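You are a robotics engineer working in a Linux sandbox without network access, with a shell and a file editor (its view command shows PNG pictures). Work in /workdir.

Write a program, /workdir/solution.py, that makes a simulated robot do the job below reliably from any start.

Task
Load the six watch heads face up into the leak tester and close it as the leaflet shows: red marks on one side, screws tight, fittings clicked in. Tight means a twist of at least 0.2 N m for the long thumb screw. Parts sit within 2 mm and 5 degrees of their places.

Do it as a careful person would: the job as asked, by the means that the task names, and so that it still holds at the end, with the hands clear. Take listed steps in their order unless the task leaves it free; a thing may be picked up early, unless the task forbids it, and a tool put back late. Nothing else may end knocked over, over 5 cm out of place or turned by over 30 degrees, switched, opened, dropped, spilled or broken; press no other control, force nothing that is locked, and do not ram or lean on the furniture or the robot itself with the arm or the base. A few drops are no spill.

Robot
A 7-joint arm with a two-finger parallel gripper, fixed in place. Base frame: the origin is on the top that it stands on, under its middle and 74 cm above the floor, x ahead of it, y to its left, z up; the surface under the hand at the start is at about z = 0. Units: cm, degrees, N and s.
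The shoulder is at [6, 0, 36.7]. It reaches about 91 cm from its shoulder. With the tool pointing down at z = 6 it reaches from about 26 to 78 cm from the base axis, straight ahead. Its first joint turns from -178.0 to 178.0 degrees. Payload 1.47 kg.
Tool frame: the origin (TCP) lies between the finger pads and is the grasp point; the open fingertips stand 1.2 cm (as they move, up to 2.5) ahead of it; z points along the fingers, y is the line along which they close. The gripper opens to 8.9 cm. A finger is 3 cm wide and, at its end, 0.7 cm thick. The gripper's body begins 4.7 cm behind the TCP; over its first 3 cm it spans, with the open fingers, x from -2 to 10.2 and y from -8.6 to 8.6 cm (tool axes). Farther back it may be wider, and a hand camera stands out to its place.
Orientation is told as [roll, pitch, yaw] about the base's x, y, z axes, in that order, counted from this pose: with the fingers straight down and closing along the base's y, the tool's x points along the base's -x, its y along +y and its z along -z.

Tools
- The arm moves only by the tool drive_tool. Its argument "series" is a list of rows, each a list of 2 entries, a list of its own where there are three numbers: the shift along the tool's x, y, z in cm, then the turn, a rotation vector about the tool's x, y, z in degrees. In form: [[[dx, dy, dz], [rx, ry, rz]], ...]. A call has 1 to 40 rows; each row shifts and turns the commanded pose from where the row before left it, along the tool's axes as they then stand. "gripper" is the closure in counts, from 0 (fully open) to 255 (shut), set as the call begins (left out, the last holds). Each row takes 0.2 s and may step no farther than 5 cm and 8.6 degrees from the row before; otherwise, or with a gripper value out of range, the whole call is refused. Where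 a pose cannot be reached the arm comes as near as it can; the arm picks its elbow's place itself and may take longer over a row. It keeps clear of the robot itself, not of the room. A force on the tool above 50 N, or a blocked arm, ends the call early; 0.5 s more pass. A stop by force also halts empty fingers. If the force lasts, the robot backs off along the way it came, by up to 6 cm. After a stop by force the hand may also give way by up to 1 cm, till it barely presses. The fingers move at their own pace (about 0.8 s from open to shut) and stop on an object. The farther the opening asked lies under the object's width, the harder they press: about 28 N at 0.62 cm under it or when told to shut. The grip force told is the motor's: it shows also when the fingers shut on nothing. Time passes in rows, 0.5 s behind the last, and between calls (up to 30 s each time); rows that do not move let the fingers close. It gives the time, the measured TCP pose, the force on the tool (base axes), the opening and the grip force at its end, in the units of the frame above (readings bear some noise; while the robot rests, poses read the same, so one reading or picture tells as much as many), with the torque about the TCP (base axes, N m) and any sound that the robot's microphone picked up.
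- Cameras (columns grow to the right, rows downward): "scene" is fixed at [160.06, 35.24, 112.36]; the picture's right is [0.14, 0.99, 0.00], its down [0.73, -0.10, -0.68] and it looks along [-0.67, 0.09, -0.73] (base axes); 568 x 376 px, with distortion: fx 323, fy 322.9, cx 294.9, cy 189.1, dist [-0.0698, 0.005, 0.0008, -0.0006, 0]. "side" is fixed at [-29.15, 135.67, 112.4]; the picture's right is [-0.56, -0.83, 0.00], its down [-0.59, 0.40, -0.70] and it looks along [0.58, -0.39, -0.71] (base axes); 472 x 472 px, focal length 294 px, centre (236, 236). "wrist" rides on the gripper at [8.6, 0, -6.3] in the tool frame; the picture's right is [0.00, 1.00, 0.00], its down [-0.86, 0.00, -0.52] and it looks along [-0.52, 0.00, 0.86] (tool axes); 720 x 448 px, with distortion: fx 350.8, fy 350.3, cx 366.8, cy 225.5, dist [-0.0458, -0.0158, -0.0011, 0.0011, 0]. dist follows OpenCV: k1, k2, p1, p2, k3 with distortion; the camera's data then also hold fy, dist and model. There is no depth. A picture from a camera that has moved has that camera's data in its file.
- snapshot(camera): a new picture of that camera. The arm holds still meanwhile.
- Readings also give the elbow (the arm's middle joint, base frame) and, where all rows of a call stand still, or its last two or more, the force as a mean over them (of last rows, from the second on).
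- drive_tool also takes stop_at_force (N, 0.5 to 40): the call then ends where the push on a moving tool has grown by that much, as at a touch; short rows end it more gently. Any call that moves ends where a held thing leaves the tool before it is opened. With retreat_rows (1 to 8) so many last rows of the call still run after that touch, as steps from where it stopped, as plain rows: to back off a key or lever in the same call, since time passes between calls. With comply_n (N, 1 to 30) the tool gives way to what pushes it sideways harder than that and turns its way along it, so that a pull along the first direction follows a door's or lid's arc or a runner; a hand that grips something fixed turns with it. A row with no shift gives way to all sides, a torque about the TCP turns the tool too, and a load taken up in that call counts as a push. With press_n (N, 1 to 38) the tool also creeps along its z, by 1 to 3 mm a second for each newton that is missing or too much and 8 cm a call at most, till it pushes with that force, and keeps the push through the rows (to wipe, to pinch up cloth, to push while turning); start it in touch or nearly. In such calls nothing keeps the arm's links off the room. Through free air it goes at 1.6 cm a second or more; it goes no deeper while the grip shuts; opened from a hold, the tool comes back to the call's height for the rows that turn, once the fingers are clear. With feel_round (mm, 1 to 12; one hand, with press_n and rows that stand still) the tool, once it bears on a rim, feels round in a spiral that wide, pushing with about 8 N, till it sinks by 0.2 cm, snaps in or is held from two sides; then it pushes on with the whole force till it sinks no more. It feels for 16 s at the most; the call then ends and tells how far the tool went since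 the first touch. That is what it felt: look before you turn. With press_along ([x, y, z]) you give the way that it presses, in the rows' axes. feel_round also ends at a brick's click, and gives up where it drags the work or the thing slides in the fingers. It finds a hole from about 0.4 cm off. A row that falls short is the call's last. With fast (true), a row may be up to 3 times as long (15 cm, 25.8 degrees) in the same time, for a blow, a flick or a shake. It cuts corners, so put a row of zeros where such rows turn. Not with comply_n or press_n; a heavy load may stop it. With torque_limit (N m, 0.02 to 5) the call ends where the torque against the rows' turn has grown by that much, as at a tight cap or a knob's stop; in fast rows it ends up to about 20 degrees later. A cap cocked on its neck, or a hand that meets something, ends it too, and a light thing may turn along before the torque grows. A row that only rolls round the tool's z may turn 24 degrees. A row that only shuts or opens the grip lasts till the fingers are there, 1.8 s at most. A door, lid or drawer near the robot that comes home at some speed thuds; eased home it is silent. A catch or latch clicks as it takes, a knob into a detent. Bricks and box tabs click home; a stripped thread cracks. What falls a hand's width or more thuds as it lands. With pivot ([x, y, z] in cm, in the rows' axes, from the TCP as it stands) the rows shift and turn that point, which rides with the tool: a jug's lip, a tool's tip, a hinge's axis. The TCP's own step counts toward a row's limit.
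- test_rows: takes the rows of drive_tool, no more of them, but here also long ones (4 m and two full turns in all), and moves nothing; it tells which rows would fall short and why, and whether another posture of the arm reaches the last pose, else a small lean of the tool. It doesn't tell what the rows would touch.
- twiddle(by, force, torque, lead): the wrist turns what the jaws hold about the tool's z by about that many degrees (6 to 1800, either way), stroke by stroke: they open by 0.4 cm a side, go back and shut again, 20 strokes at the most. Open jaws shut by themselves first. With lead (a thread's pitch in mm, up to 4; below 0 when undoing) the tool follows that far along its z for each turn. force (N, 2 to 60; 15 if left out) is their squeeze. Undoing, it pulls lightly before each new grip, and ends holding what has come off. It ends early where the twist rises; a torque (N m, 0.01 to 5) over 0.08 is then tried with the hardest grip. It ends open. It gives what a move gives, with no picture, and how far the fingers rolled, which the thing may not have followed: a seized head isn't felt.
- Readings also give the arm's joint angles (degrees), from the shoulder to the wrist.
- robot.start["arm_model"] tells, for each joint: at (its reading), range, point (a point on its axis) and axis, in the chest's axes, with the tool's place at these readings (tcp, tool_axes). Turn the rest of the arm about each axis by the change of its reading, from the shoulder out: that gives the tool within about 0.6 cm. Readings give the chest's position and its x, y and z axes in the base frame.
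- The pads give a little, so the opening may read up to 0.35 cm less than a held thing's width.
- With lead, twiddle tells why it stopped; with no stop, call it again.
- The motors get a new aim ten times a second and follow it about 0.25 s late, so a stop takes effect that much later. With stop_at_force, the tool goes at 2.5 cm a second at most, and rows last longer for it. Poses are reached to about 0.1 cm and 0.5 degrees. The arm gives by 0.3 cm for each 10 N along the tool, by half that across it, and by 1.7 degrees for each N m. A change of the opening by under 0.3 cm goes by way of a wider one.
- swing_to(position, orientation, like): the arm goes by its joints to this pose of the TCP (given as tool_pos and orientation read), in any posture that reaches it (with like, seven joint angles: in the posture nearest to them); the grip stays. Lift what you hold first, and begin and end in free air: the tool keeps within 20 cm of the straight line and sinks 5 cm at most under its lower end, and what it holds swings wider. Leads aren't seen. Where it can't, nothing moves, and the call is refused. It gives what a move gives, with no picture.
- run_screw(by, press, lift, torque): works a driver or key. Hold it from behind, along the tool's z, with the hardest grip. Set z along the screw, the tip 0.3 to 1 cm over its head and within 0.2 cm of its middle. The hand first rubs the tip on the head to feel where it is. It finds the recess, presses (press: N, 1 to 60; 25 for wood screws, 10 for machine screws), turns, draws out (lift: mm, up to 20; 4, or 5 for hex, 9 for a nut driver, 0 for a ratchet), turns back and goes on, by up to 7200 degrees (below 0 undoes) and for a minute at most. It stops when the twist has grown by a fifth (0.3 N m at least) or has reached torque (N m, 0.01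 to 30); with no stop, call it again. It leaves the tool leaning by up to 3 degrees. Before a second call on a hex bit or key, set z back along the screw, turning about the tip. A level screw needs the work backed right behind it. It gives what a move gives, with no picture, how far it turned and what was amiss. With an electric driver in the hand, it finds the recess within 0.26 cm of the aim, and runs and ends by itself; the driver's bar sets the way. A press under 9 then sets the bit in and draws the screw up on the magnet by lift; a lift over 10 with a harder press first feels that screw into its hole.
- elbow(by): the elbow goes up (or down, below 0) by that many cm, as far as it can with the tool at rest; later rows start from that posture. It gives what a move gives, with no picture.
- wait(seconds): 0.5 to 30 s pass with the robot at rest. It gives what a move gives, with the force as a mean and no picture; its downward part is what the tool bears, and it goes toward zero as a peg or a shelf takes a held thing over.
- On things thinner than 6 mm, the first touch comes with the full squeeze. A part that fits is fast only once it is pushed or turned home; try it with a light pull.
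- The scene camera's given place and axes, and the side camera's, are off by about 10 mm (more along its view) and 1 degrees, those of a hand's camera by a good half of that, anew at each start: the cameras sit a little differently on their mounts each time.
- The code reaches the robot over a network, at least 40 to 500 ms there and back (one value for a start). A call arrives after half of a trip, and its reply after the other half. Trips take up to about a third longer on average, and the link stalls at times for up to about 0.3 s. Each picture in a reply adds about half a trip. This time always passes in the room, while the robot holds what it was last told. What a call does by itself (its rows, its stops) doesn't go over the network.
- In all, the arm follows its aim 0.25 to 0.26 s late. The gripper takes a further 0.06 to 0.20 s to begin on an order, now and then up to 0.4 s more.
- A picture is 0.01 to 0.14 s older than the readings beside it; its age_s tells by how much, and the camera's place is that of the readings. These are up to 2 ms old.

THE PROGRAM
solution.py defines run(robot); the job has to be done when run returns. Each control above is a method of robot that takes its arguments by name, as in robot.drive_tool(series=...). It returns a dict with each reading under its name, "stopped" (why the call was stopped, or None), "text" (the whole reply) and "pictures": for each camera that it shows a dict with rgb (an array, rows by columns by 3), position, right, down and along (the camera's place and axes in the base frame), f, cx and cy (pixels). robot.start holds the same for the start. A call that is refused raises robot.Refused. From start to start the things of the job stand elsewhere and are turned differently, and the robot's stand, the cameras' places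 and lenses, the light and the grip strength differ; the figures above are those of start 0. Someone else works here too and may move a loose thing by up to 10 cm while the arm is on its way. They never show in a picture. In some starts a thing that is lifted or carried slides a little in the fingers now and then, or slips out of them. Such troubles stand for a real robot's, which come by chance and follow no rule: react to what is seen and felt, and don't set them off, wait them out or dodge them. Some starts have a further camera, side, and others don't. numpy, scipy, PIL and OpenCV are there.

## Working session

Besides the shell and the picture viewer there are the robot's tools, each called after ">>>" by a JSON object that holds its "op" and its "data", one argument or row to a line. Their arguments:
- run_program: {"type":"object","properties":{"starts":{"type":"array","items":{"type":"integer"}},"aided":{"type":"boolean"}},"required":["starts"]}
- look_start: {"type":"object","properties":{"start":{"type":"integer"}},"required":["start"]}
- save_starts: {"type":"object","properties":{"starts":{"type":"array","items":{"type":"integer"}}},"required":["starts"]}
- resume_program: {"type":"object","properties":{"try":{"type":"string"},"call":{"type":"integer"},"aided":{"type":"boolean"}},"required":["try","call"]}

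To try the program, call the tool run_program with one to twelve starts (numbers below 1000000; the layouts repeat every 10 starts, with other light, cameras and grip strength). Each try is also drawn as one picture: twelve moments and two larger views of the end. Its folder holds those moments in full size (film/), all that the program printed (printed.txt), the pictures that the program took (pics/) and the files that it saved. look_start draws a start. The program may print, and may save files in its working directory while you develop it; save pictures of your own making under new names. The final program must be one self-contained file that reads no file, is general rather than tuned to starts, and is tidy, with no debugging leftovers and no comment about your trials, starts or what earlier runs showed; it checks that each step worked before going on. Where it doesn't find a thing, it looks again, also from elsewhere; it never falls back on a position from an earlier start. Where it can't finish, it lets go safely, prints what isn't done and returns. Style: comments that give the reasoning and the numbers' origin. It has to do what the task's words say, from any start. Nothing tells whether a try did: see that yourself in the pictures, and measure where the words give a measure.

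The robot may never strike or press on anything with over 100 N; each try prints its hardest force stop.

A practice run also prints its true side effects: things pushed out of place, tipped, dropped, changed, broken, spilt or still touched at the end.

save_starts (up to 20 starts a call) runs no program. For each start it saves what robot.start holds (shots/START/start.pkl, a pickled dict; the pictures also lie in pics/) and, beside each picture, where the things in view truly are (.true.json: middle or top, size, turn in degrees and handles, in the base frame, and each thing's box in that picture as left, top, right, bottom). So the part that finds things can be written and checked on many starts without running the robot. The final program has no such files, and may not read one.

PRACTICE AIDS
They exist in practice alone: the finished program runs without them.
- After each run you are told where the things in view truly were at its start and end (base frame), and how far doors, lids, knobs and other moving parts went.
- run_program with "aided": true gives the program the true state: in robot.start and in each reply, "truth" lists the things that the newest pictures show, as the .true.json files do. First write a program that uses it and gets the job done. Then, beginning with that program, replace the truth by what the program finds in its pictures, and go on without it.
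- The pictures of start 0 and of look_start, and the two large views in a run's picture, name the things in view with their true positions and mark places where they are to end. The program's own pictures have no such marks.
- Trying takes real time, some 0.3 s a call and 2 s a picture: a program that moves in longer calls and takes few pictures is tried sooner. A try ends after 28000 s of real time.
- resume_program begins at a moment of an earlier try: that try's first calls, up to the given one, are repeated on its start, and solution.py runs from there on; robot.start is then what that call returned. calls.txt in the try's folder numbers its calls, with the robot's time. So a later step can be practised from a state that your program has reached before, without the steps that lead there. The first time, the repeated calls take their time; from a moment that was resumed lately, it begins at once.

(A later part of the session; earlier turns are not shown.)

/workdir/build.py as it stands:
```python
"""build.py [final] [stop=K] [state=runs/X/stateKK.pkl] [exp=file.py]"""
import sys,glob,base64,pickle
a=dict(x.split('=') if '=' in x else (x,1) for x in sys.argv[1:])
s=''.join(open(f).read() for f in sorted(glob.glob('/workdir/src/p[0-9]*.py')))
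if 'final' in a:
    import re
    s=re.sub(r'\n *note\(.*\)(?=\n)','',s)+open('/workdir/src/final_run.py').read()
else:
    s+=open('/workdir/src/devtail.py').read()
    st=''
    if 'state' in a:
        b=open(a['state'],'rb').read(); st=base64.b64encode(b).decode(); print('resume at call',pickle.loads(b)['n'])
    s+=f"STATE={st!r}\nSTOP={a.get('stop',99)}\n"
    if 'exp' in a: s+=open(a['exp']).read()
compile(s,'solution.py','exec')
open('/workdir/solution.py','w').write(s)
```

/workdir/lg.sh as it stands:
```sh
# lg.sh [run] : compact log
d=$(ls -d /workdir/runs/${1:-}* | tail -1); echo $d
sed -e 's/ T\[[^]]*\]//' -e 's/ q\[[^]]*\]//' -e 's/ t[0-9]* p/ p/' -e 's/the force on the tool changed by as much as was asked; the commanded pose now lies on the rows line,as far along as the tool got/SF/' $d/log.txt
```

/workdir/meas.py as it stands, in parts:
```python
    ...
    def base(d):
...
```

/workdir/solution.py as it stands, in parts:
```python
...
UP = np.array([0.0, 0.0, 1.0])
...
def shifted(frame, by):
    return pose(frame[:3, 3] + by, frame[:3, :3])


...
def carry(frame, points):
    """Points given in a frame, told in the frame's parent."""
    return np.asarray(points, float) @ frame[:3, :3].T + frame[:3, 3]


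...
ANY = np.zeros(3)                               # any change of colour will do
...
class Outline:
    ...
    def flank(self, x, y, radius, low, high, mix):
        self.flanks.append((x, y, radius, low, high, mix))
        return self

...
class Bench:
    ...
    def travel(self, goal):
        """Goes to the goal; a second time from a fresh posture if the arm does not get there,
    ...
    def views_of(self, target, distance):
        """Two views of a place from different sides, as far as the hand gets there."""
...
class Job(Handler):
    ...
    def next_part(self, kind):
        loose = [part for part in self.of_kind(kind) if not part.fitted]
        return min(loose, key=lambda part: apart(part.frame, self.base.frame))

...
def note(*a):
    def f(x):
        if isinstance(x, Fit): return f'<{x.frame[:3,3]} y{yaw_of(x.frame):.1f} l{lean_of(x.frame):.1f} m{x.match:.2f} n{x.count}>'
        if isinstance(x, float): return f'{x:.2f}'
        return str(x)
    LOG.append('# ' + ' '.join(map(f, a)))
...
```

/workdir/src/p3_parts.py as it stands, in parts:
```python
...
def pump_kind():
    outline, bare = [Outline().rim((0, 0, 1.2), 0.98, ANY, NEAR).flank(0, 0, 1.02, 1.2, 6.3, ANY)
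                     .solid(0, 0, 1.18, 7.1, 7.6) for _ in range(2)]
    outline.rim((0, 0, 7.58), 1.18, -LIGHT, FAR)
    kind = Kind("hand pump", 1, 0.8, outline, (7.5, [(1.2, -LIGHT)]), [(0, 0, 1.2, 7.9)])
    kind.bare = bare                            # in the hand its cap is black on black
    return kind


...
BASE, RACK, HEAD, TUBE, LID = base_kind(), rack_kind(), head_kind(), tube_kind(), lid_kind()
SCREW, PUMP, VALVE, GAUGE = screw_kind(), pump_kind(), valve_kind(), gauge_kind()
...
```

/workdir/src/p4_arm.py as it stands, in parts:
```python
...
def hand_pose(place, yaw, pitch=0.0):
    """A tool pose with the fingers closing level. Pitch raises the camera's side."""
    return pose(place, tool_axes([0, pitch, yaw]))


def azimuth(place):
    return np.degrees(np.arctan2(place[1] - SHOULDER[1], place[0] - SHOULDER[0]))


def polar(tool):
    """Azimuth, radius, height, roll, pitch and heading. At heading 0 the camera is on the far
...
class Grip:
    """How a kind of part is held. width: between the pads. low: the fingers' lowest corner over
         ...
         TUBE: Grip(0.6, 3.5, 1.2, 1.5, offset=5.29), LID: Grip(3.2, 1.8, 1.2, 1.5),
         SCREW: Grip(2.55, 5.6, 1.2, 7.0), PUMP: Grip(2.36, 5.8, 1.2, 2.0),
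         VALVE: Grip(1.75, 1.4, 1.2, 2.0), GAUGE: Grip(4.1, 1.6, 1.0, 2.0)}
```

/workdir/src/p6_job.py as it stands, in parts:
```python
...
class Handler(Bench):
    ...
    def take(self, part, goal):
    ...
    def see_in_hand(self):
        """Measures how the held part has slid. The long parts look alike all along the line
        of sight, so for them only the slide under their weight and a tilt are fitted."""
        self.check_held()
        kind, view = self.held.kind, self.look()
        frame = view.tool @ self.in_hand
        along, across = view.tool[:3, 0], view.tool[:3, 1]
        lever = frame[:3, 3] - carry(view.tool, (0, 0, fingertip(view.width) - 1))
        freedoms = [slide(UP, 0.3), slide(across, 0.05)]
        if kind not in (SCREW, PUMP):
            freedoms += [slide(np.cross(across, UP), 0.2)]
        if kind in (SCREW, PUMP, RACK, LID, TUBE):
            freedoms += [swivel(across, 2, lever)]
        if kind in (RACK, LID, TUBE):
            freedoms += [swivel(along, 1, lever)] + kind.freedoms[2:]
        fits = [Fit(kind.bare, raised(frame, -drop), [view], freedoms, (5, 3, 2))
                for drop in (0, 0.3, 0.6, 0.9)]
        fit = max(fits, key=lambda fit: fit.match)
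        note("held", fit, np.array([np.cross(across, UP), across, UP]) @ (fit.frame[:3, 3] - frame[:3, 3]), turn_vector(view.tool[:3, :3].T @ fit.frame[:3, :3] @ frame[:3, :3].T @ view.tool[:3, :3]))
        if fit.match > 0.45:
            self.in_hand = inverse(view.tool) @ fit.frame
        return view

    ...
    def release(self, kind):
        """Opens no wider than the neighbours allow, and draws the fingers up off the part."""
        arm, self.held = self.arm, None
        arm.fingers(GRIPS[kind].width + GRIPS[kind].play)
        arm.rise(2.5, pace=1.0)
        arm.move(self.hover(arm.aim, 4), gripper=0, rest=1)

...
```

View /workdir/v/m.png

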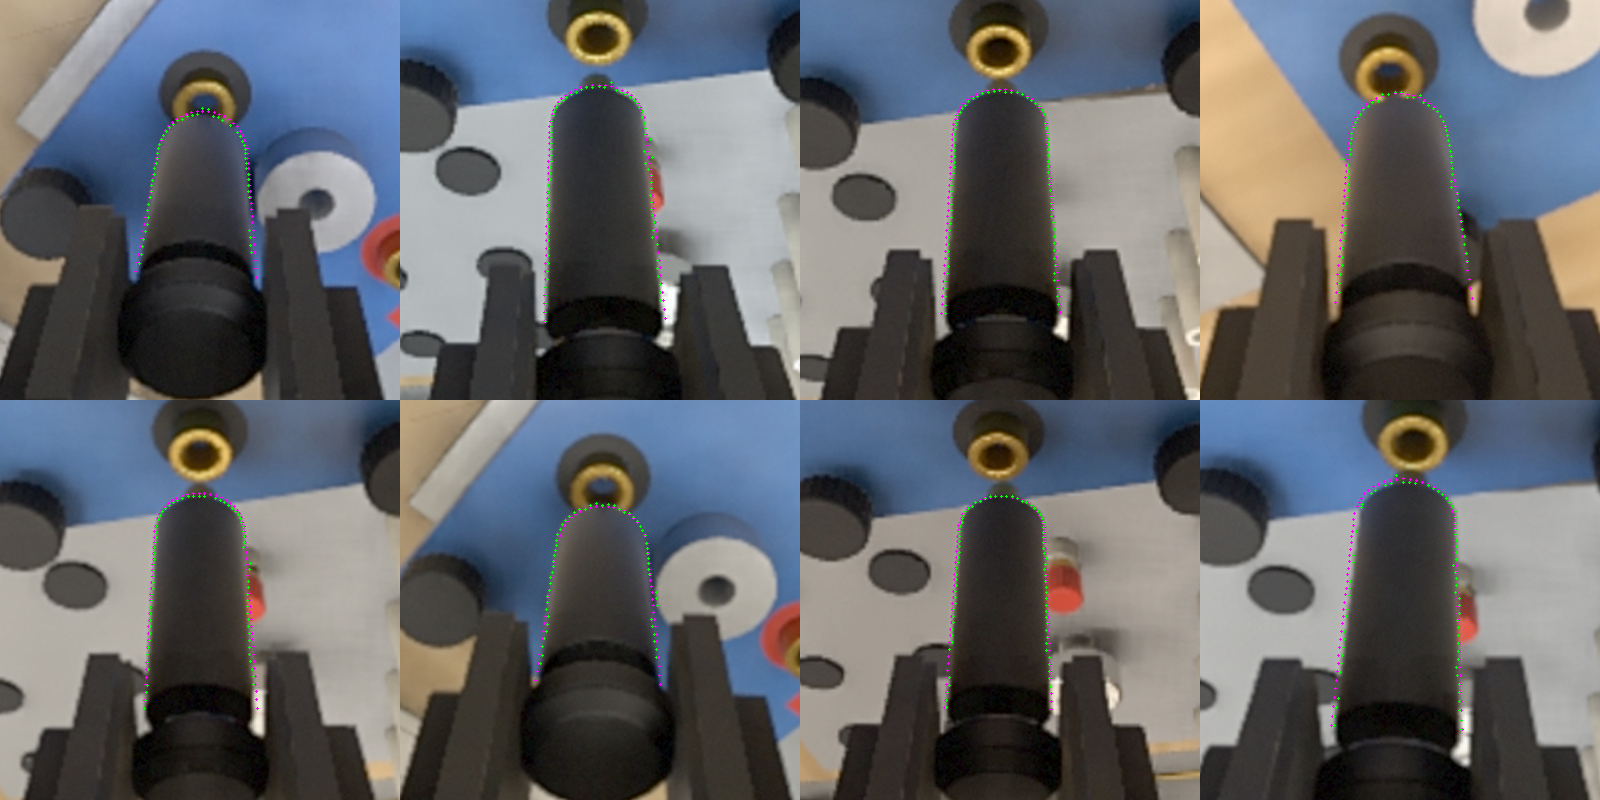

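```bash
cd /workdir; cp -r src src_old2; python3 - <<'E'
import re
def sub(f,a,b):
    s=open(f).read(); assert a in s,(f,a); open(f,'w').write(s.replace(a,b))
sub('src/p4_arm.py','PUMP: Grip(2.36, 5.8, 1.2, 2.0)','PUMP: Grip(2.0, 2.3, 1.5, 2.0)')
sub('src/p6_job.py','if kind in (SCREW, PUMP, RACK, LID, TUBE):','if kind in (SCREW, RACK, LID, TUBE):')
sub('src/p3_parts.py','flank(0, 0, 1.02, 1.2, 6.3, ANY)','flank(0, 0, 1.0, 1.2, 6.3, ANY)')
E
python3 build.py stop=9 state=runs/023_start44/state08.pkl; cp solution.py /tmp/s44.py
cat > e6.py <<'E'
def experiment(job):
    note('=== STEP exp')
    B = job.base.frame
    for kind, xy, h, dp in ((HEAD, (-6, -15), 6, 70), (HEAD, (0, -12), 2.1, 0), (VALVE, (6, -18), 5, 30), (GAUGE, (5, -12), 5, 20), (SCREW, (-3, -19), 4, 15), (PUMP, (14, -15), 3, 10)):
        part = job.next_part(kind); job.take(part, part.frame)
        place = carry(B, (*xy, 0))
        tool = hand_pose(place, azimuth(place) + 180, min(polar(job.arm.aim)[4] + dp, 55))
        tool = shifted(tool, place + UP * h - carry(tool @ job.in_hand, (0, 0, 0)))
        job.travel(tool); job.release(kind); job.parts.remove(part)
    for xy, d in (((0, -15), 28), ((8, -15), 28), ((-4, -16), 20), ((6, -15), 20), ((14, -15), 20)):
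        job.views_of(carry(B, (*xy, 1)), d)
E
python3 build.py stop=2 state=runs/020_start36/state02.pkl exp=e6.py; cp solution.py /tmp/s36.py; cp /tmp/s44.py solution.py
```

```text
resume at call 408
resume at call 29
```

>>> {"op": "resume_program", "data": {
  "try": "023_start44",
  "call": 408,
  "aided": true
}}

```text
start 44: the program ran to its end; ended at 1296 s after 23 calls; force stops 0; side effects: none; picture: runs/024_start44/film.png
truly, at the start (base frame, cm): round watch rack middle [87.1, 0.7, 1.8], turned 179.0 degrees; round watch rack middle [72.7, 0.8, 1.8], turned 179.0 degrees; clear chamber tube middle [71.6, -13.8, 3.1], turned 179.0 degrees; blue chamber lid middle [87.2, -13.9, 2.2], turned 179.0 degrees; sealed watch head middle [35.4, 6.2, 1.5], turned -114.0 degrees; sealed watch head middle [27.9, 6.7, 1.5], turned -91.0 degrees; sealed watch head middle [20.4, 7.2, 1.5], turned -68.0 degrees; sealed watch head middle [34.9, -0.8, 1.5], turned -45.0 degrees; sealed watch head middle [27.4, -0.3, 1.5], turned -22.0 degrees; sealed watch head middle [19.9, 0.2, 1.5], turned 1.0 degrees; long thumb screw middle [34.9, -15.5, 4.4], turned 176.0 degrees; long thumb screw middle [29.3, -15.1, 4.4], turned 176.0 degrees; pressure gauge middle [26.9, -8.0, 2.4], turned 176.0 degrees; red bleed valve middle [34.4, -8.4, 2.3], turned 176.0 degrees; black hand pump middle [19.5, -7.5, 4.8], turned 176.0 degrees
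truly, at the end (base frame, cm): round watch rack middle [51.0, -9.0, 4.2], turned -180.0 degrees; round watch rack middle [51.0, -9.0, 2.4], turned 180.0 degrees; clear chamber tube middle [51.0, -9.1, 3.7], turned -171.0 degrees; blue chamber lid middle [51.0, -9.0, 7.2], turned -180.0 degrees; sealed watch head middle [51.0, -11.9, 2.0], turned 177.0 degrees; long thumb screw middle [45.6, -14.5, 5.2], turned -170.0 degrees; long thumb screw middle [56.4, -3.6, 5.2], turned 136.0 degrees; long thumb screw middle [45.6, -3.7, 5.2], turned 173.0 degrees; long thumb screw middle [56.4, -14.4, 5.2], turned -176.0 degrees; pressure gauge middle [27.0, -7.9, 2.4], turned 176.0 degrees; red bleed valve middle [34.4, -8.4, 2.3], turned 176.0 degrees; black hand pump middle [47.0, -9.1, 11.4], turned 178.0 degrees; leak tester base middle [51.0, -9.0, 1.2], turned -180.0 degrees; fittings board middle [27.3, -3.4, 3.2], turned 176.0 degrees; leak tester leaflet middle [52.7, -39.6, 13.3], turned -171.0 degrees; chamber parts board middle [79.9, -7.0, 0.3], turned 179.0 degrees
```

```bash
cd /workdir; sh lg.sh 024 | grep -v '#T.*screw' | grep -v '#T.*head' | cut -c1-200; cp /tmp/s36.py solution.py
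```

```text
/workdir/runs/024_start44
# === STEP 8 the pump call 408
409 snap
#T round watch rack [51.0, -9.0, 4.2] yaw -180.0 tilt 0 z [3.0, 5.4]
#T round watch rack [51.0, -9.0, 2.4] yaw 180.0 tilt 0 z [1.2, 3.6]
#T clear chamber tube [51.0, -9.1, 3.7] yaw -171.0 tilt 0 z [1.2, 6.2]
#T blue chamber lid [51.0, -9.0, 7.2] yaw -180.0 tilt 0 z [5.6, 8.8]
#T pressure gauge [27.0, -7.9, 2.4] yaw 176.0 tilt 0 z [0.8, 4.0]
#T black hand pump [19.5, -7.5, 4.8] yaw 176.0 tilt 0 z [0.8, 8.7]
# spot lid <[51.09 -8.96  5.6 ] y-179.2 l0.0 m0.99 n113> [ 0.02 -0.01  0.  ]
# plan hand pump 20.20
410 drive {n11} p[19.33,-7.57,12.06] o[0.0,-20.2,170.0] F[-0.4,0.3,-0.5] w3.97 
411 snap
#T fittings board [27.3, -3.4, 3.2] yaw 176.0 tilt 0 z [0.0, 6.3]
# spot hand pump <[19.44 -7.4   0.8 ] y-0.0 l0.0 m0.77 n101> [-0.03  0.12  0.  ]
412 drive {n1,g154} p[19.37,-7.58,12.07] o[0.0,-20.1,170.0] F[0.0,-0.4,-0.4] w3.55 
413 drive {n1} p[19.34,-7.33,8.53] o[0.0,-20.3,170.0] F[-0.3,-0.4,-0.8] w3.55 
414 drive {n7,sf6} p[19.4,-7.43,5.91] o[0.0,-20.2,169.9] F[0.6,0.6,0.6] w3.55 
415 drive {n1,g255} p[19.41,-7.43,5.9] o[0.0,-20.2,170.0] F[-0.1,0.0,-0.6] w2.0 
416 drive {n3} p[19.32,-7.46,7.95] o[0.0,-20.2,169.9] F[-0.1,-1.6,-0.7] w2.0 
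417 drive {n12} p[47.03,-8.84,14.72] o[-0.2,-20.2,171.0] F[0.7,0.6,-0.5] w2.0 
418 snap
#T red bleed valve [34.4, -8.4, 2.3] yaw 176.0 tilt 0 z [0.8, 3.7]
# held <[47.13 -8.84  9.61] y0.9 l0.1 m1.00 n30> [ 0.   -0.02 -0.01] [ 0. -0.  0.]
# spot lid <[51.07 -8.99  5.6 ] y-179.5 l0.0 m0.95 n97> [-0.02 -0.04  0.  ]
419 drive {n1} p[47.05,-8.96,14.73] o[-0.2,-20.2,171.0] F[-0.2,-0.2,-0.2] w2.0 
420 drive {n1} p[47.06,-9.08,14.82] o[-0.2,-20.2,171.0] F[0.3,0.2,0.6] w2.0 
421 drive {n3} p[47.09,-9.06,13.69] o[-0.2,-20.2,171.0] F[0.3,-0.4,0.1] w2.0 
# sink [ 0.03 -0.01  1.13]
422 drive {n16,sf4} p[47.01,-9.04,13.22] o[-0.2,-20.2,171.0] F[-0.7,0.8,0.1] w2.0 stopped in row 9: SF
# sink [-0.05  0.01  0.66]
423 drive {n11,sf4} p[46.95,-9.08,13.12] o[-0.2,-20.2,171.0] F[-1.2,-0.6,-1.2] w2.0 stopped in row 4: SF
# sink [-0.11 -0.03  0.56]
424 drive {n10,sf4} p[46.96,-9.06,12.59] o[-0.2,-20.2,171.0] F[-0.9,-0.8,0.4] w2.0 stopped in row 8: SF
# sink [-0.1  -0.01  0.03]
425 drive {n10,press_n: 18} p[46.96,-9.06,12.43] o[0.0,-19.9,170.7] F[-8.0,0.8,14.5] w2.0 heard: snap
426 drive {n5} p[46.97,-9.06,12.42] o[0.0,-19.9,170.6] F[-8.6,0.5,10.3] w2.0 
# pressed [-0.07 -0.03 -0.14] ['snap']
427 drive {n16,sf4} p[46.96,-9.06,12.42] o[0.0,-19.9,170.7] F[-1.6,-0.1,-0.1] w2.0 stopped in row 1: SF
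428 drive {n1,g154} p[47.03,-9.07,12.44] o[0.0,-19.9,170.7] F[1.0,0.1,0.5] w3.54 
429 drive {n3} p[47.01,-9.05,15.02] o[0.0,-19.8,170.7] F[0.2,-0.2,0.1] w3.54 
430 drive {n2,g0} p[46.95,-9.13,19.06] o[-0.1,-20.2,170.8] F[0.8,-0.5,-0.7] w8.89 
431 snap
# spot lid <[51.03 -8.96  5.6 ] y-179.6 l0.0 m0.99 n74> [-0.06 -0.01  0.  ]
# spot hand pump <[46.95 -9.    7.4 ] y0.8 l0.0 m0.93 n101> [-0.15  0.01 -0.05]
```

>>> {"op": "resume_program", "data": {
  "try": "020_start36",
  "call": 29,
  "aided": true
}}

```text
start 36: the program ran to its end; ended at 232 s after 108 calls; force stops 0; side effects: none; picture: runs/025_start36/film.png
truly, at the start (base frame, cm): round watch rack middle [84.9, 1.5, 1.8], turned -178.0 degrees; round watch rack middle [70.5, 1.0, 1.8], turned -178.0 degrees; clear chamber tube middle [70.0, -13.6, 3.1], turned -178.0 degrees; blue chamber lid middle [85.6, -13.1, 2.2], turned -178.0 degrees; sealed watch head middle [35.0, 5.2, 1.5], turned -110.0 degrees; sealed watch head middle [27.5, 5.2, 1.5], turned -87.0 degrees; sealed watch head middle [20.0, 5.2, 1.5], turned -64.0 degrees; sealed watch head middle [35.0, -1.8, 1.5], turned -41.0 degrees; sealed watch head middle [27.5, -1.8, 1.5], turned -18.0 degrees; sealed watch head middle [20.0, -1.8, 1.5], turned 5.0 degrees; long thumb screw middle [35.9, -16.5, 4.4], turned -180.0 degrees; pressure gauge middle [27.5, -9.5, 2.4], turned -180.0 degrees; red bleed valve middle [35.0, -9.5, 2.3], turned -180.0 degrees; black hand pump middle [20.0, -9.5, 4.8], turned -180.0 degrees; leak tester base middle [51.0, -9.0, 1.2], turned 180.0 degrees; leak tester leaflet middle [50.6, -39.6, 13.3], turned 166.0 degrees
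truly, at the end (base frame, cm): round watch rack middle [84.9, 1.5, 1.8], turned -178.0 degrees; round watch rack middle [70.5, 1.0, 1.8], turned -178.0 degrees; clear chamber tube middle [70.0, -13.6, 3.1], turned -178.0 degrees; blue chamber lid middle [85.6, -13.1, 2.2], turned -178.0 degrees; sealed watch head middle [51.7, 4.0, 0.5], turned -118.0 degrees; sealed watch head middle [27.5, 5.2, 1.5], turned -87.0 degrees; sealed watch head middle [20.0, 5.2, 1.5], turned -64.0 degrees; sealed watch head middle [61.7, 5.3, 0.9], turned -152.0 degrees; sealed watch head middle [27.5, -1.8, 1.5], turned -18.0 degrees; sealed watch head middle [20.0, -1.8, 1.5], turned 5.0 degrees; long thumb screw middle [52.2, 10.3, 0.9], turned -82.0 degrees; long thumb screw middle [30.3, -16.5, 4.4], turned 180.0 degrees; long thumb screw middle [24.7, -16.5, 4.4], turned 180.0 degrees; long thumb screw middle [19.1, -16.5, 4.4], turned 180.0 degrees; pressure gauge middle [51.1, 0.6, 2.2], turned -149.0 degrees; red bleed valve middle [47.6, 0.3, 0.9], turned 142.0 degrees
```

```bash
cd /workdir && wc -l src/*.py && cat src/p1_base.py src/p2_vision.py
```

```text
   77 src/devtail.py
   14 src/final_run.py
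  139 src/p1_base.py
  268 src/p2_vision.py
  158 src/p3_parts.py
  201 src/p4_arm.py
  253 src/p5_bench.py
  187 src/p6_job.py
  223 src/p7_job.py
 1520 total
"""Load six watch heads into the leak tester and close it, in the leaflet's order:
rack, three heads, rack, three heads, tube, lid, four screws, pump, valve, gauge.

Everything is found with the hand camera, by laying the parts' known outlines over its
pictures. Units are cm, degrees and N. A pose is a 4 x 4 matrix in the base frame.
"""
import itertools
import re

import cv2
import numpy as np
from scipy.ndimage import gaussian_filter1d
from scipy.spatial.transform import Rotation


class Trouble(Exception):
    """A step did not work, and trying again did not help."""


class Lost(Trouble):
    """A part is not where it should be. It is likeliest to lie near one of `places`."""

    def __init__(self, part, places):
        super().__init__(f"the {part.kind.name} keeps getting away")
        self.part, self.places = part, places


# ----------------------------------------------------------------------------------------
# Poses
# ----------------------------------------------------------------------------------------

UP = np.array([0.0, 0.0, 1.0])
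FINGERS_DOWN = np.diag([-1.0, 1.0, -1.0])       # the tool's axes at orientation [0, 0, 0]


def wrap(angle, period=360.0):
    return (angle + period / 2) % period - period / 2


def unit(v):
    return v / np.linalg.norm(v, axis=-1, keepdims=True)


def turn(vector):
    """The rotation matrix of a rotation vector in degrees."""
    return cv2.Rodrigues(np.radians(np.asarray(vector, float)))[0]


def turn_vector(matrix):
    return Rotation.from_matrix(matrix).as_rotvec(degrees=True)


def pose(place, axes=np.eye(3)):
    result = np.eye(4)
    result[:3, :3], result[:3, 3] = axes, place
    return result


def upright(place, yaw=0.0):
    return pose(place, turn(UP * yaw))


def shifted(frame, by):
    return pose(frame[:3, 3] + by, frame[:3, :3])


def raised(frame, by):
    return shifted(frame, UP * by)


def carry(frame, points):
    """Points given in a frame, told in the frame's parent."""
    return np.asarray(points, float) @ frame[:3, :3].T + frame[:3, 3]


def inverse(frame):
    return pose(-frame[:3, :3].T @ frame[:3, 3], frame[:3, :3].T)


def yaw_of(frame):
    """Works for parts and for the tool, whose y axis stays level in this job."""
    return np.degrees(np.arctan2(-frame[0, 1], frame[1, 1]))


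def lean_of(frame):
    return np.degrees(np.arccos(np.clip(frame[2, 2], -1, 1)))


def apart(a, b):
    """The level distance between two poses."""
    return np.linalg.norm(a[:2, 3] - b[:2, 3])


def tool_axes(orientation):
    return Rotation.from_euler("xyz", orientation, degrees=True).as_matrix() @ FINGERS_DOWN


def orientation_of(frame):
    return Rotation.from_matrix(frame[:3, :3] @ FINGERS_DOWN).as_euler("xyz", degrees=True)


def on_circle(radius, angle, z=0.0):
    return np.array([radius * np.cos(np.radians(angle)), radius * np.sin(np.radians(angle)), z])


# ----------------------------------------------------------------------------------------
# The hand
# ----------------------------------------------------------------------------------------

# The hand camera's data-sheet pose in the tool frame (columns: right, down, along).
CAMERA = pose([8.6, 0, -6.3],
              np.array([[0, 1, 0], [-0.8557, 0, -0.5175], [-0.5175, 0, 0.8557]]).T)
FINGER_HALF = 1.5                               # a finger is 3 cm wide


def fingertip(width):
    """How far the tips stand ahead of the TCP. They swing on 5.5 cm links, which gives the
    data sheet's 1.2 cm when open and 2.5 cm at most."""
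    return np.sqrt(5.5 ** 2 - (width / 2 - 0.9) ** 2) - 3.0


def finger_outline(width, side, profile):
    """Tool-frame points of one finger, from (thickness, distance behind the tip) pairs."""
    return np.array([[x, side * (width / 2 + thick), fingertip(width) - back]
                     for x in (-FINGER_HALF, 0, FINGER_HALF) for thick, back in profile])


def hand_points(width):
    """Points on the hand's underside: fingers, knuckles, body and camera. The body's are
    the data sheet's (it begins 4.7 cm behind the TCP and reaches out to x = 10.2)."""
    profile = [(0, 0), (0.7, 0), (1.2, 1), (1.3, 2.2), (1.6, 3.5), (2.9, 4.3), (4.15, 5.2)]
    body = [[x, y, -4.7] for x in (-2, 0, 2) for y in np.linspace(-5.5, 5.5, 9)]
    camera = [[x, y, -4.7] for x in np.linspace(3.2, 10.4, 7) for y in np.linspace(-3, 3, 5)]
    back = [[x, y, -7.7] for x in (-4, 11) for y in (-4, -2, 0, 2, 4)]
    back += [on_circle(5, angle, z) for angle in range(0, 360, 45) for z in (-15, -25)]
    return np.vstack([finger_outline(width, 1, profile), finger_outline(width, -1, profile),
                      body, camera, back])


# ----------------------------------------------------------------------------------------
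# Outlines, and laying them over pictures
# ----------------------------------------------------------------------------------------

# Mixes of red, green and blue. An edge is told by the mix that falls from inside to outside.
LIGHT = np.array([1, 1, 1]) / 3
RED = np.array([1.0, -1, 0])
DEEP_RED = np.array([0.5, -1, 0])               # also tells red in shadow from lit wood
BLUE = np.array([-1.0, 0, 1])
SMOKY = np.array([-1.2, 0.8, -0.15])            # greener and darker
CREAM = np.array([0.7, 0.7, -0.7])
ANY = np.zeros(3)                               # any change of colour will do
ALL, NEAR, FAR = 0, 1, -1                       # the side, seen from the camera, where it shows


class Outline:
    """The edges of a part in its own frame: z up, the origin under its middle."""

    def __init__(self):
        self.rows = np.zeros((0, 13))           # point, outward normal, tangent, mix, side
        self.flanks = []                        # upright cylinders whose sides show as edges
        self.solids = []                        # upright cylinders that hide what is behind

    def _add(self, points, normals, mix, side):
        n = len(points)
        self.rows = np.vstack([self.rows, np.c_[points, normals, np.cross(UP, normals),
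                                                np.tile(mix, (n, 1)), np.full(n, side)]])
        return self

    def rim(self, centre, radius, mix, side=ALL, count=48):
        normals = np.array([on_circle(1, a) for a in np.arange(count) * 360 / count])
        return self._add(centre + radius * normals, normals, mix, side)

    def box(self, centre, half_x, half_y, mix, side=ALL, count=20):
        half = np.array([half_x, half_y, 0])
        for normal in np.array([[1, 0, 0], [0, 1, 0], [-1, 0, 0], [0, -1, 0]]):
            along = np.linspace(-0.85, 0.85, count)[:, None] * np.cross(UP, normal)
            self._add(centre + (normal + along) * half, np.tile(normal, (count, 1)), mix, side)
        return self

    def post(self, x, y, radius, low, high, mix, count=48):
        """A cylinder of one colour: only its silhouette shows."""
        self.rim((x, y, high), radius, mix, FAR, count).rim((x, y, low), radius, mix, NEAR, count)
        return self.flank(x, y, radius, low, high, mix).solid(x, y, radius, low, high)

    def flank(self, x, y, radius, low, high, mix):
        self.flanks.append((x, y, radius, low, high, mix))
        return self

    def solid(self, x, y, radius, low, high):
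        self.solids.append((x, y, radius, low, high))
        return self

    def seen_from(self, eye):
        """The rows that show from a point of the part's frame."""
        facing = np.sum(unit(eye - self.rows[:, :3]) * self.rows[:, 3:6], axis=1)
        rows = [self.rows[(self.rows[:, 12] == ALL) | (facing * self.rows[:, 12] > 0.02)]]
        for x, y, radius, low, high, mix in self.flanks:
            dx, dy = eye[0] - x, eye[1] - y
            distance = np.hypot(dx, dy)
            count = int(7 * (high - low) * distance / np.hypot(distance, eye[2] - high))
            for side in (1, -1) if distance > 2 * radius and count > 1 else ():
                angle = np.arctan2(dy, dx) + side * np.arccos(radius / distance)
                normal = on_circle(1, np.degrees(angle))
                rows.append([np.r_[normal * radius + (x, y, z), normal, UP, mix, ALL]
                             for z in np.linspace(low + 0.1, high - 0.1, count)])
        rows = np.vstack(rows)
        return rows[~hidden(rows[:, :3], eye, self.solids, -0.03)]


def hidden(points, eye, solids, margin):
    """Which points lie behind one of the upright cylinders (x, y, radius, low, high)."""
    result = np.zeros(len(points), bool)
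    ray = eye - points
    for x, y, radius, low, high in solids:
        enter, leave = [(z - points[:, 2]) / ray[:, 2] for z in (low, high - 0.02)]
        offset = (x, y) - points[:, :2]
        nearest = np.sum(offset * ray[:, :2], axis=1) / (np.sum(ray[:, :2] ** 2, axis=1) + 1e-9)
        nearest = np.clip(nearest, np.maximum(enter, 0), np.maximum(leave, 0))
        miss = np.linalg.norm(offset - nearest[:, None] * ray[:, :2], axis=1)
        result |= (leave > 0) & (miss < radius + margin)
    return result


class View:
    """A picture of the hand camera. `mount` is the camera's true pose within its told one; all
    views share this one array, so that the calibration also corrects earlier views."""

    def __init__(self, picture, width, mount):
        self.rgb = picture["rgb"].astype(np.float32)
        self.lens = picture
        axes = np.array([picture["right"], picture["down"], picture["along"]]).T
        self.told = pose(picture["position"], Rotation.from_matrix(axes).as_matrix())
        self.tool = self.told @ inverse(CAMERA)
        self.mount = mount
        self.width = width

    @property
    def camera(self):
        return self.told @ self.mount

    def project(self, points, camera=None):
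        """Pixels of base-frame points; far outside the picture for what is out of view."""
        local = carry(inverse(self.camera if camera is None else camera), points)
        depth = np.maximum(local[..., 2], 1e-3)
        x, y = local[..., 0] / depth, local[..., 1] / depth
        r2 = x * x + y * y
        k1, k2, p1, p2, k3 = self.lens["dist"]
        gain = 1 + r2 * (k1 + r2 * (k2 + r2 * k3))
        u = self.lens["f"] * (x * gain + 2 * p1 * x * y + p2 * (r2 + 2 * x * x))
        v = self.lens["fy"] * (y * gain + p1 * (r2 + 2 * y * y) + 2 * p2 * x * y)
        pixels = np.stack([u + self.lens["cx"], v + self.lens["cy"]], axis=-1)
        pixels[r2 > 2.2] = -1000                # past the corners the lens formula folds back
        return pixels

    def free(self):
        """255 where the fingers do not cover the picture."""
        mask = np.zeros(self.rgb.shape[:2], np.uint8)
        mask[4:-4, 4:-4] = 255
        for side, profile in itertools.product((1, -1), (
                [(-0.05, -0.05), (0.95, -0.05), (-0.05, 4), (1.1, 4)],
                [(-0.05, 3), (2.0, 3), (-0.05, 5.5), (2.8, 5.5)])):
            corners = self.project(carry(self.tool, finger_outline(self.width, side, profile)))
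            hull = cv2.convexHull(corners[corners[:, 0] > -999].astype(np.int32))
            if hull is not None:
                cv2.fillConvexPoly(mask, hull, 0)
        return cv2.erode(mask, np.ones((5, 5), np.uint8))

    def sample(self, pixels, image=None, method=cv2.INTER_LINEAR):
        pixels = pixels.astype(np.float32)
        return cv2.remap(self.rgb if image is None else image,
                         pixels[..., 0], pixels[..., 1], method)

    def edges(self, outline, frame, reach, blockers):
        """Searches `reach` pixels across each edge of the outline for the steepest fall of its
        colour mix. Gives the points, where they were seen, the search's direction, and how
        many points were in view."""
        eye = self.camera[:3, 3]
        rows = outline.seen_from(carry(inverse(frame), eye))
        points = carry(frame, rows[:, :3])
        pixels = self.project(points)
        shows = ~hidden(points, eye, blockers, 0.15)
        if len(rows):
            shows &= self.sample(pixels[None], self.free())[0] == 255
        rows, points, pixels = rows[shows], points[shows], pixels[shows]
        if not len(rows):
            return rows[:, :3], pixels, pixels, 0
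        outward, along = [self.project(points + 0.01 * rows[:, k:k + 3] @ frame[:3, :3].T) - pixels
                          for k in (3, 6)]
        across = unit(along[:, ::-1] * (1, -1) + 1e-9)
        across *= np.sign(np.sum(across * outward, axis=1))[:, None]
        steps = np.arange(-reach - 2, reach + 2.01, 0.25)
        profile = self.sample(pixels[:, None] + steps[:, None] * across[:, None],
                              method=cv2.INTER_CUBIC)
        slope = 4 * gaussian_filter1d(profile, 2.5, axis=1, order=1)     # levels per pixel
        mix = rows[:, None, 9:12]
        fall = np.where(mix.any(axis=2), -np.sum(slope * mix, axis=2),
                        np.linalg.norm(slope, axis=2) / 1.7)
        fall *= 1 - 0.4 * (steps / (reach + 2)) ** 2                     # nearer edges first
        best = np.argmax(fall[:, 8:-8], axis=1) + 8
        before, peak, after = [fall[np.arange(len(best)), best + k] for k in (-1, 0, 1)]
        found = (peak >= before) & (peak >= after) & (peak > 3)          # grain stays under 3
        bend = np.minimum(before - 2 * peak + after, -1e-6)
        offset = steps[best] + 0.125 * (before - after) / bend           # the parabola's top
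        seen = pixels + offset[:, None] * across
        return rows[found, :3], seen[found], across[found], len(rows)


def slide(direction, spread):
    """A way in which a fit may move a part, scaled to how far it is likely to."""
    return np.r_[np.asarray(direction) * spread, 0, 0, 0]


def swivel(axis, spread, lever=np.zeros(3)):
    """The same for a turn; `lever` runs from the pivot to the part's origin."""
    return np.r_[np.cross(np.radians(axis * spread), lever), axis * spread]


def nudged(frame, twist):
    return pose(frame[:3, 3] + twist[:3], turn(twist[3:]) @ frame[:3, :3])


LEVEL = [slide((1, 0, 0), 2), slide((0, 1, 0), 2)]
SPIN = [swivel(UP, 10)]
HEIGHT = [slide(UP, 1)]
LEAN = [swivel(axis, 5) for axis in np.eye(3)[:2]]


class Fit:
    """Moves an outline along `freedoms` until it lies on the edges in the views. With
    `calibrate`, the camera's mount is fitted too. `match` is the share of the points in view
    that end within a pixel of an edge; `count` is the number of points in view. `score` is
    the match marked down for few points, which can fit by chance."""

    def __init__(self, outline, frame, views, freedoms, reaches=(6, 3, 2), blockers=(),
                 calibrate=False):
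        twists = np.array(freedoms).reshape(-1, 6)
        mount = views[0].mount
        first_mount = mount.copy()

        def state(x):
            # The data sheet has the mount off by about 0.6 cm and 0.6 degrees.
            return (nudged(frame, x[:len(twists)] @ twists),
                    nudged(first_mount, 0.6 * x[len(twists):]) if calibrate else first_mount)

        def misses(x):
            part, camera = state(x)
            return np.concatenate([
                np.sum((view.project(carry(part, points), view.told @ camera) - seen) * across, 1)
                for view, (points, seen, across, _) in zip(views, edges)])

        x = np.zeros(len(twists) + 6 * calibrate)
        for reach in reaches:
            edges = [view.edges(outline, state(x)[0], reach, blockers) for view in views]
            for _ in range(4 if len(x) else 0):
                # Gauss-Newton with Cauchy weights. Neighbouring points err together, so each
                # counts as good to a pixel only, against the freedoms' likely spread.
                miss = misses(x)
                slopes = np.array([(misses(x + 1e-3 * e) - miss) / 1e-3 for e in np.eye(len(x))])
                weighted = slopes / (1 + (miss / max(0.4, reach / 4)) ** 2)
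                x -= np.linalg.solve(weighted @ slopes.T + np.eye(len(x)), weighted @ miss + x)
            mount[:] = state(x)[1]
        self.frame = state(x)[0]
        self.count = sum(edge[3] for edge in edges)
        # The outlines are good to 0.5 mm, which is more than a pixel from close up.
        distance = min(np.linalg.norm((view.camera - self.frame)[:3, 3]) for view in views)
        slack = max(1, 0.07 * views[0].lens["f"] / distance)
        hits = np.sum(np.abs(misses(x)) < slack)
        self.match, self.score = hits / max(self.count, 1), hits / (self.count + 20)


def ring_places(views, height, rings, limit):
    """The likeliest places of a round part. Each view is laid flat on the plane at `height`,
    where the part's rings (radius, colour mix) are true circles. A place scores by the share
    of them along which the mix falls outward, averaged over the views that show it."""
    cell = 0.15
    eyes = np.array([view.camera[:2, 3] for view in views])
    xs, ys = [np.arange(eyes[:, k].min() - 42, eyes[:, k].max() + 42, cell) for k in (0, 1)]
    grid = np.dstack(np.meshgrid(xs, ys) + (np.full((len(ys), len(xs)), height),))
    total, cover = np.zeros((2,) + grid.shape[:2], np.float32)
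    for view in views:
        pixels = view.project(grid)
        shows = (view.sample(pixels, view.free()) == 255).astype(np.float32)
        shows *= np.linalg.norm(grid - view.camera[:3, 3], axis=2) < 60  # too coarse beyond
        flat = cv2.GaussianBlur(view.sample(pixels), (0, 0), 1.0)
        for radius, mix in rings:
            span = np.arange(-int(radius / cell) - 3, int(radius / cell) + 4) * cell
            offsets = np.meshgrid(span, span)
            distance = np.hypot(*offsets) + 1e-6
            band = np.exp(-((distance - radius) / cell) ** 2)
            band /= band.sum() * len(rings)
            tone = flat @ mix.astype(np.float32)
            slopes = [cv2.Sobel(tone, -1, 1 - k, k, scale=1 / 8) for k in (0, 1)]
            weight = shows / np.sqrt(slopes[0] ** 2 + slopes[1] ** 2 + 3 ** 2)
            for slope, offset in zip(slopes, offsets):
                total -= cv2.filter2D(slope * weight, -1, band * offset / distance)
            cover += cv2.filter2D(shows, -1, band)
    score = total / (cover + 0.4)               # a place barely seen must not win by chance
    places = []
    for _ in range(limit):
        row, column = np.unravel_index(np.argmax(score), score.shape)
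        if score[row, column] < 0.25:
            break
        places.append(grid[row, column])
        cv2.circle(score, (int(column), int(row)), int(1.5 * rings[0][0] / cell), 0, -1)
    return places
```

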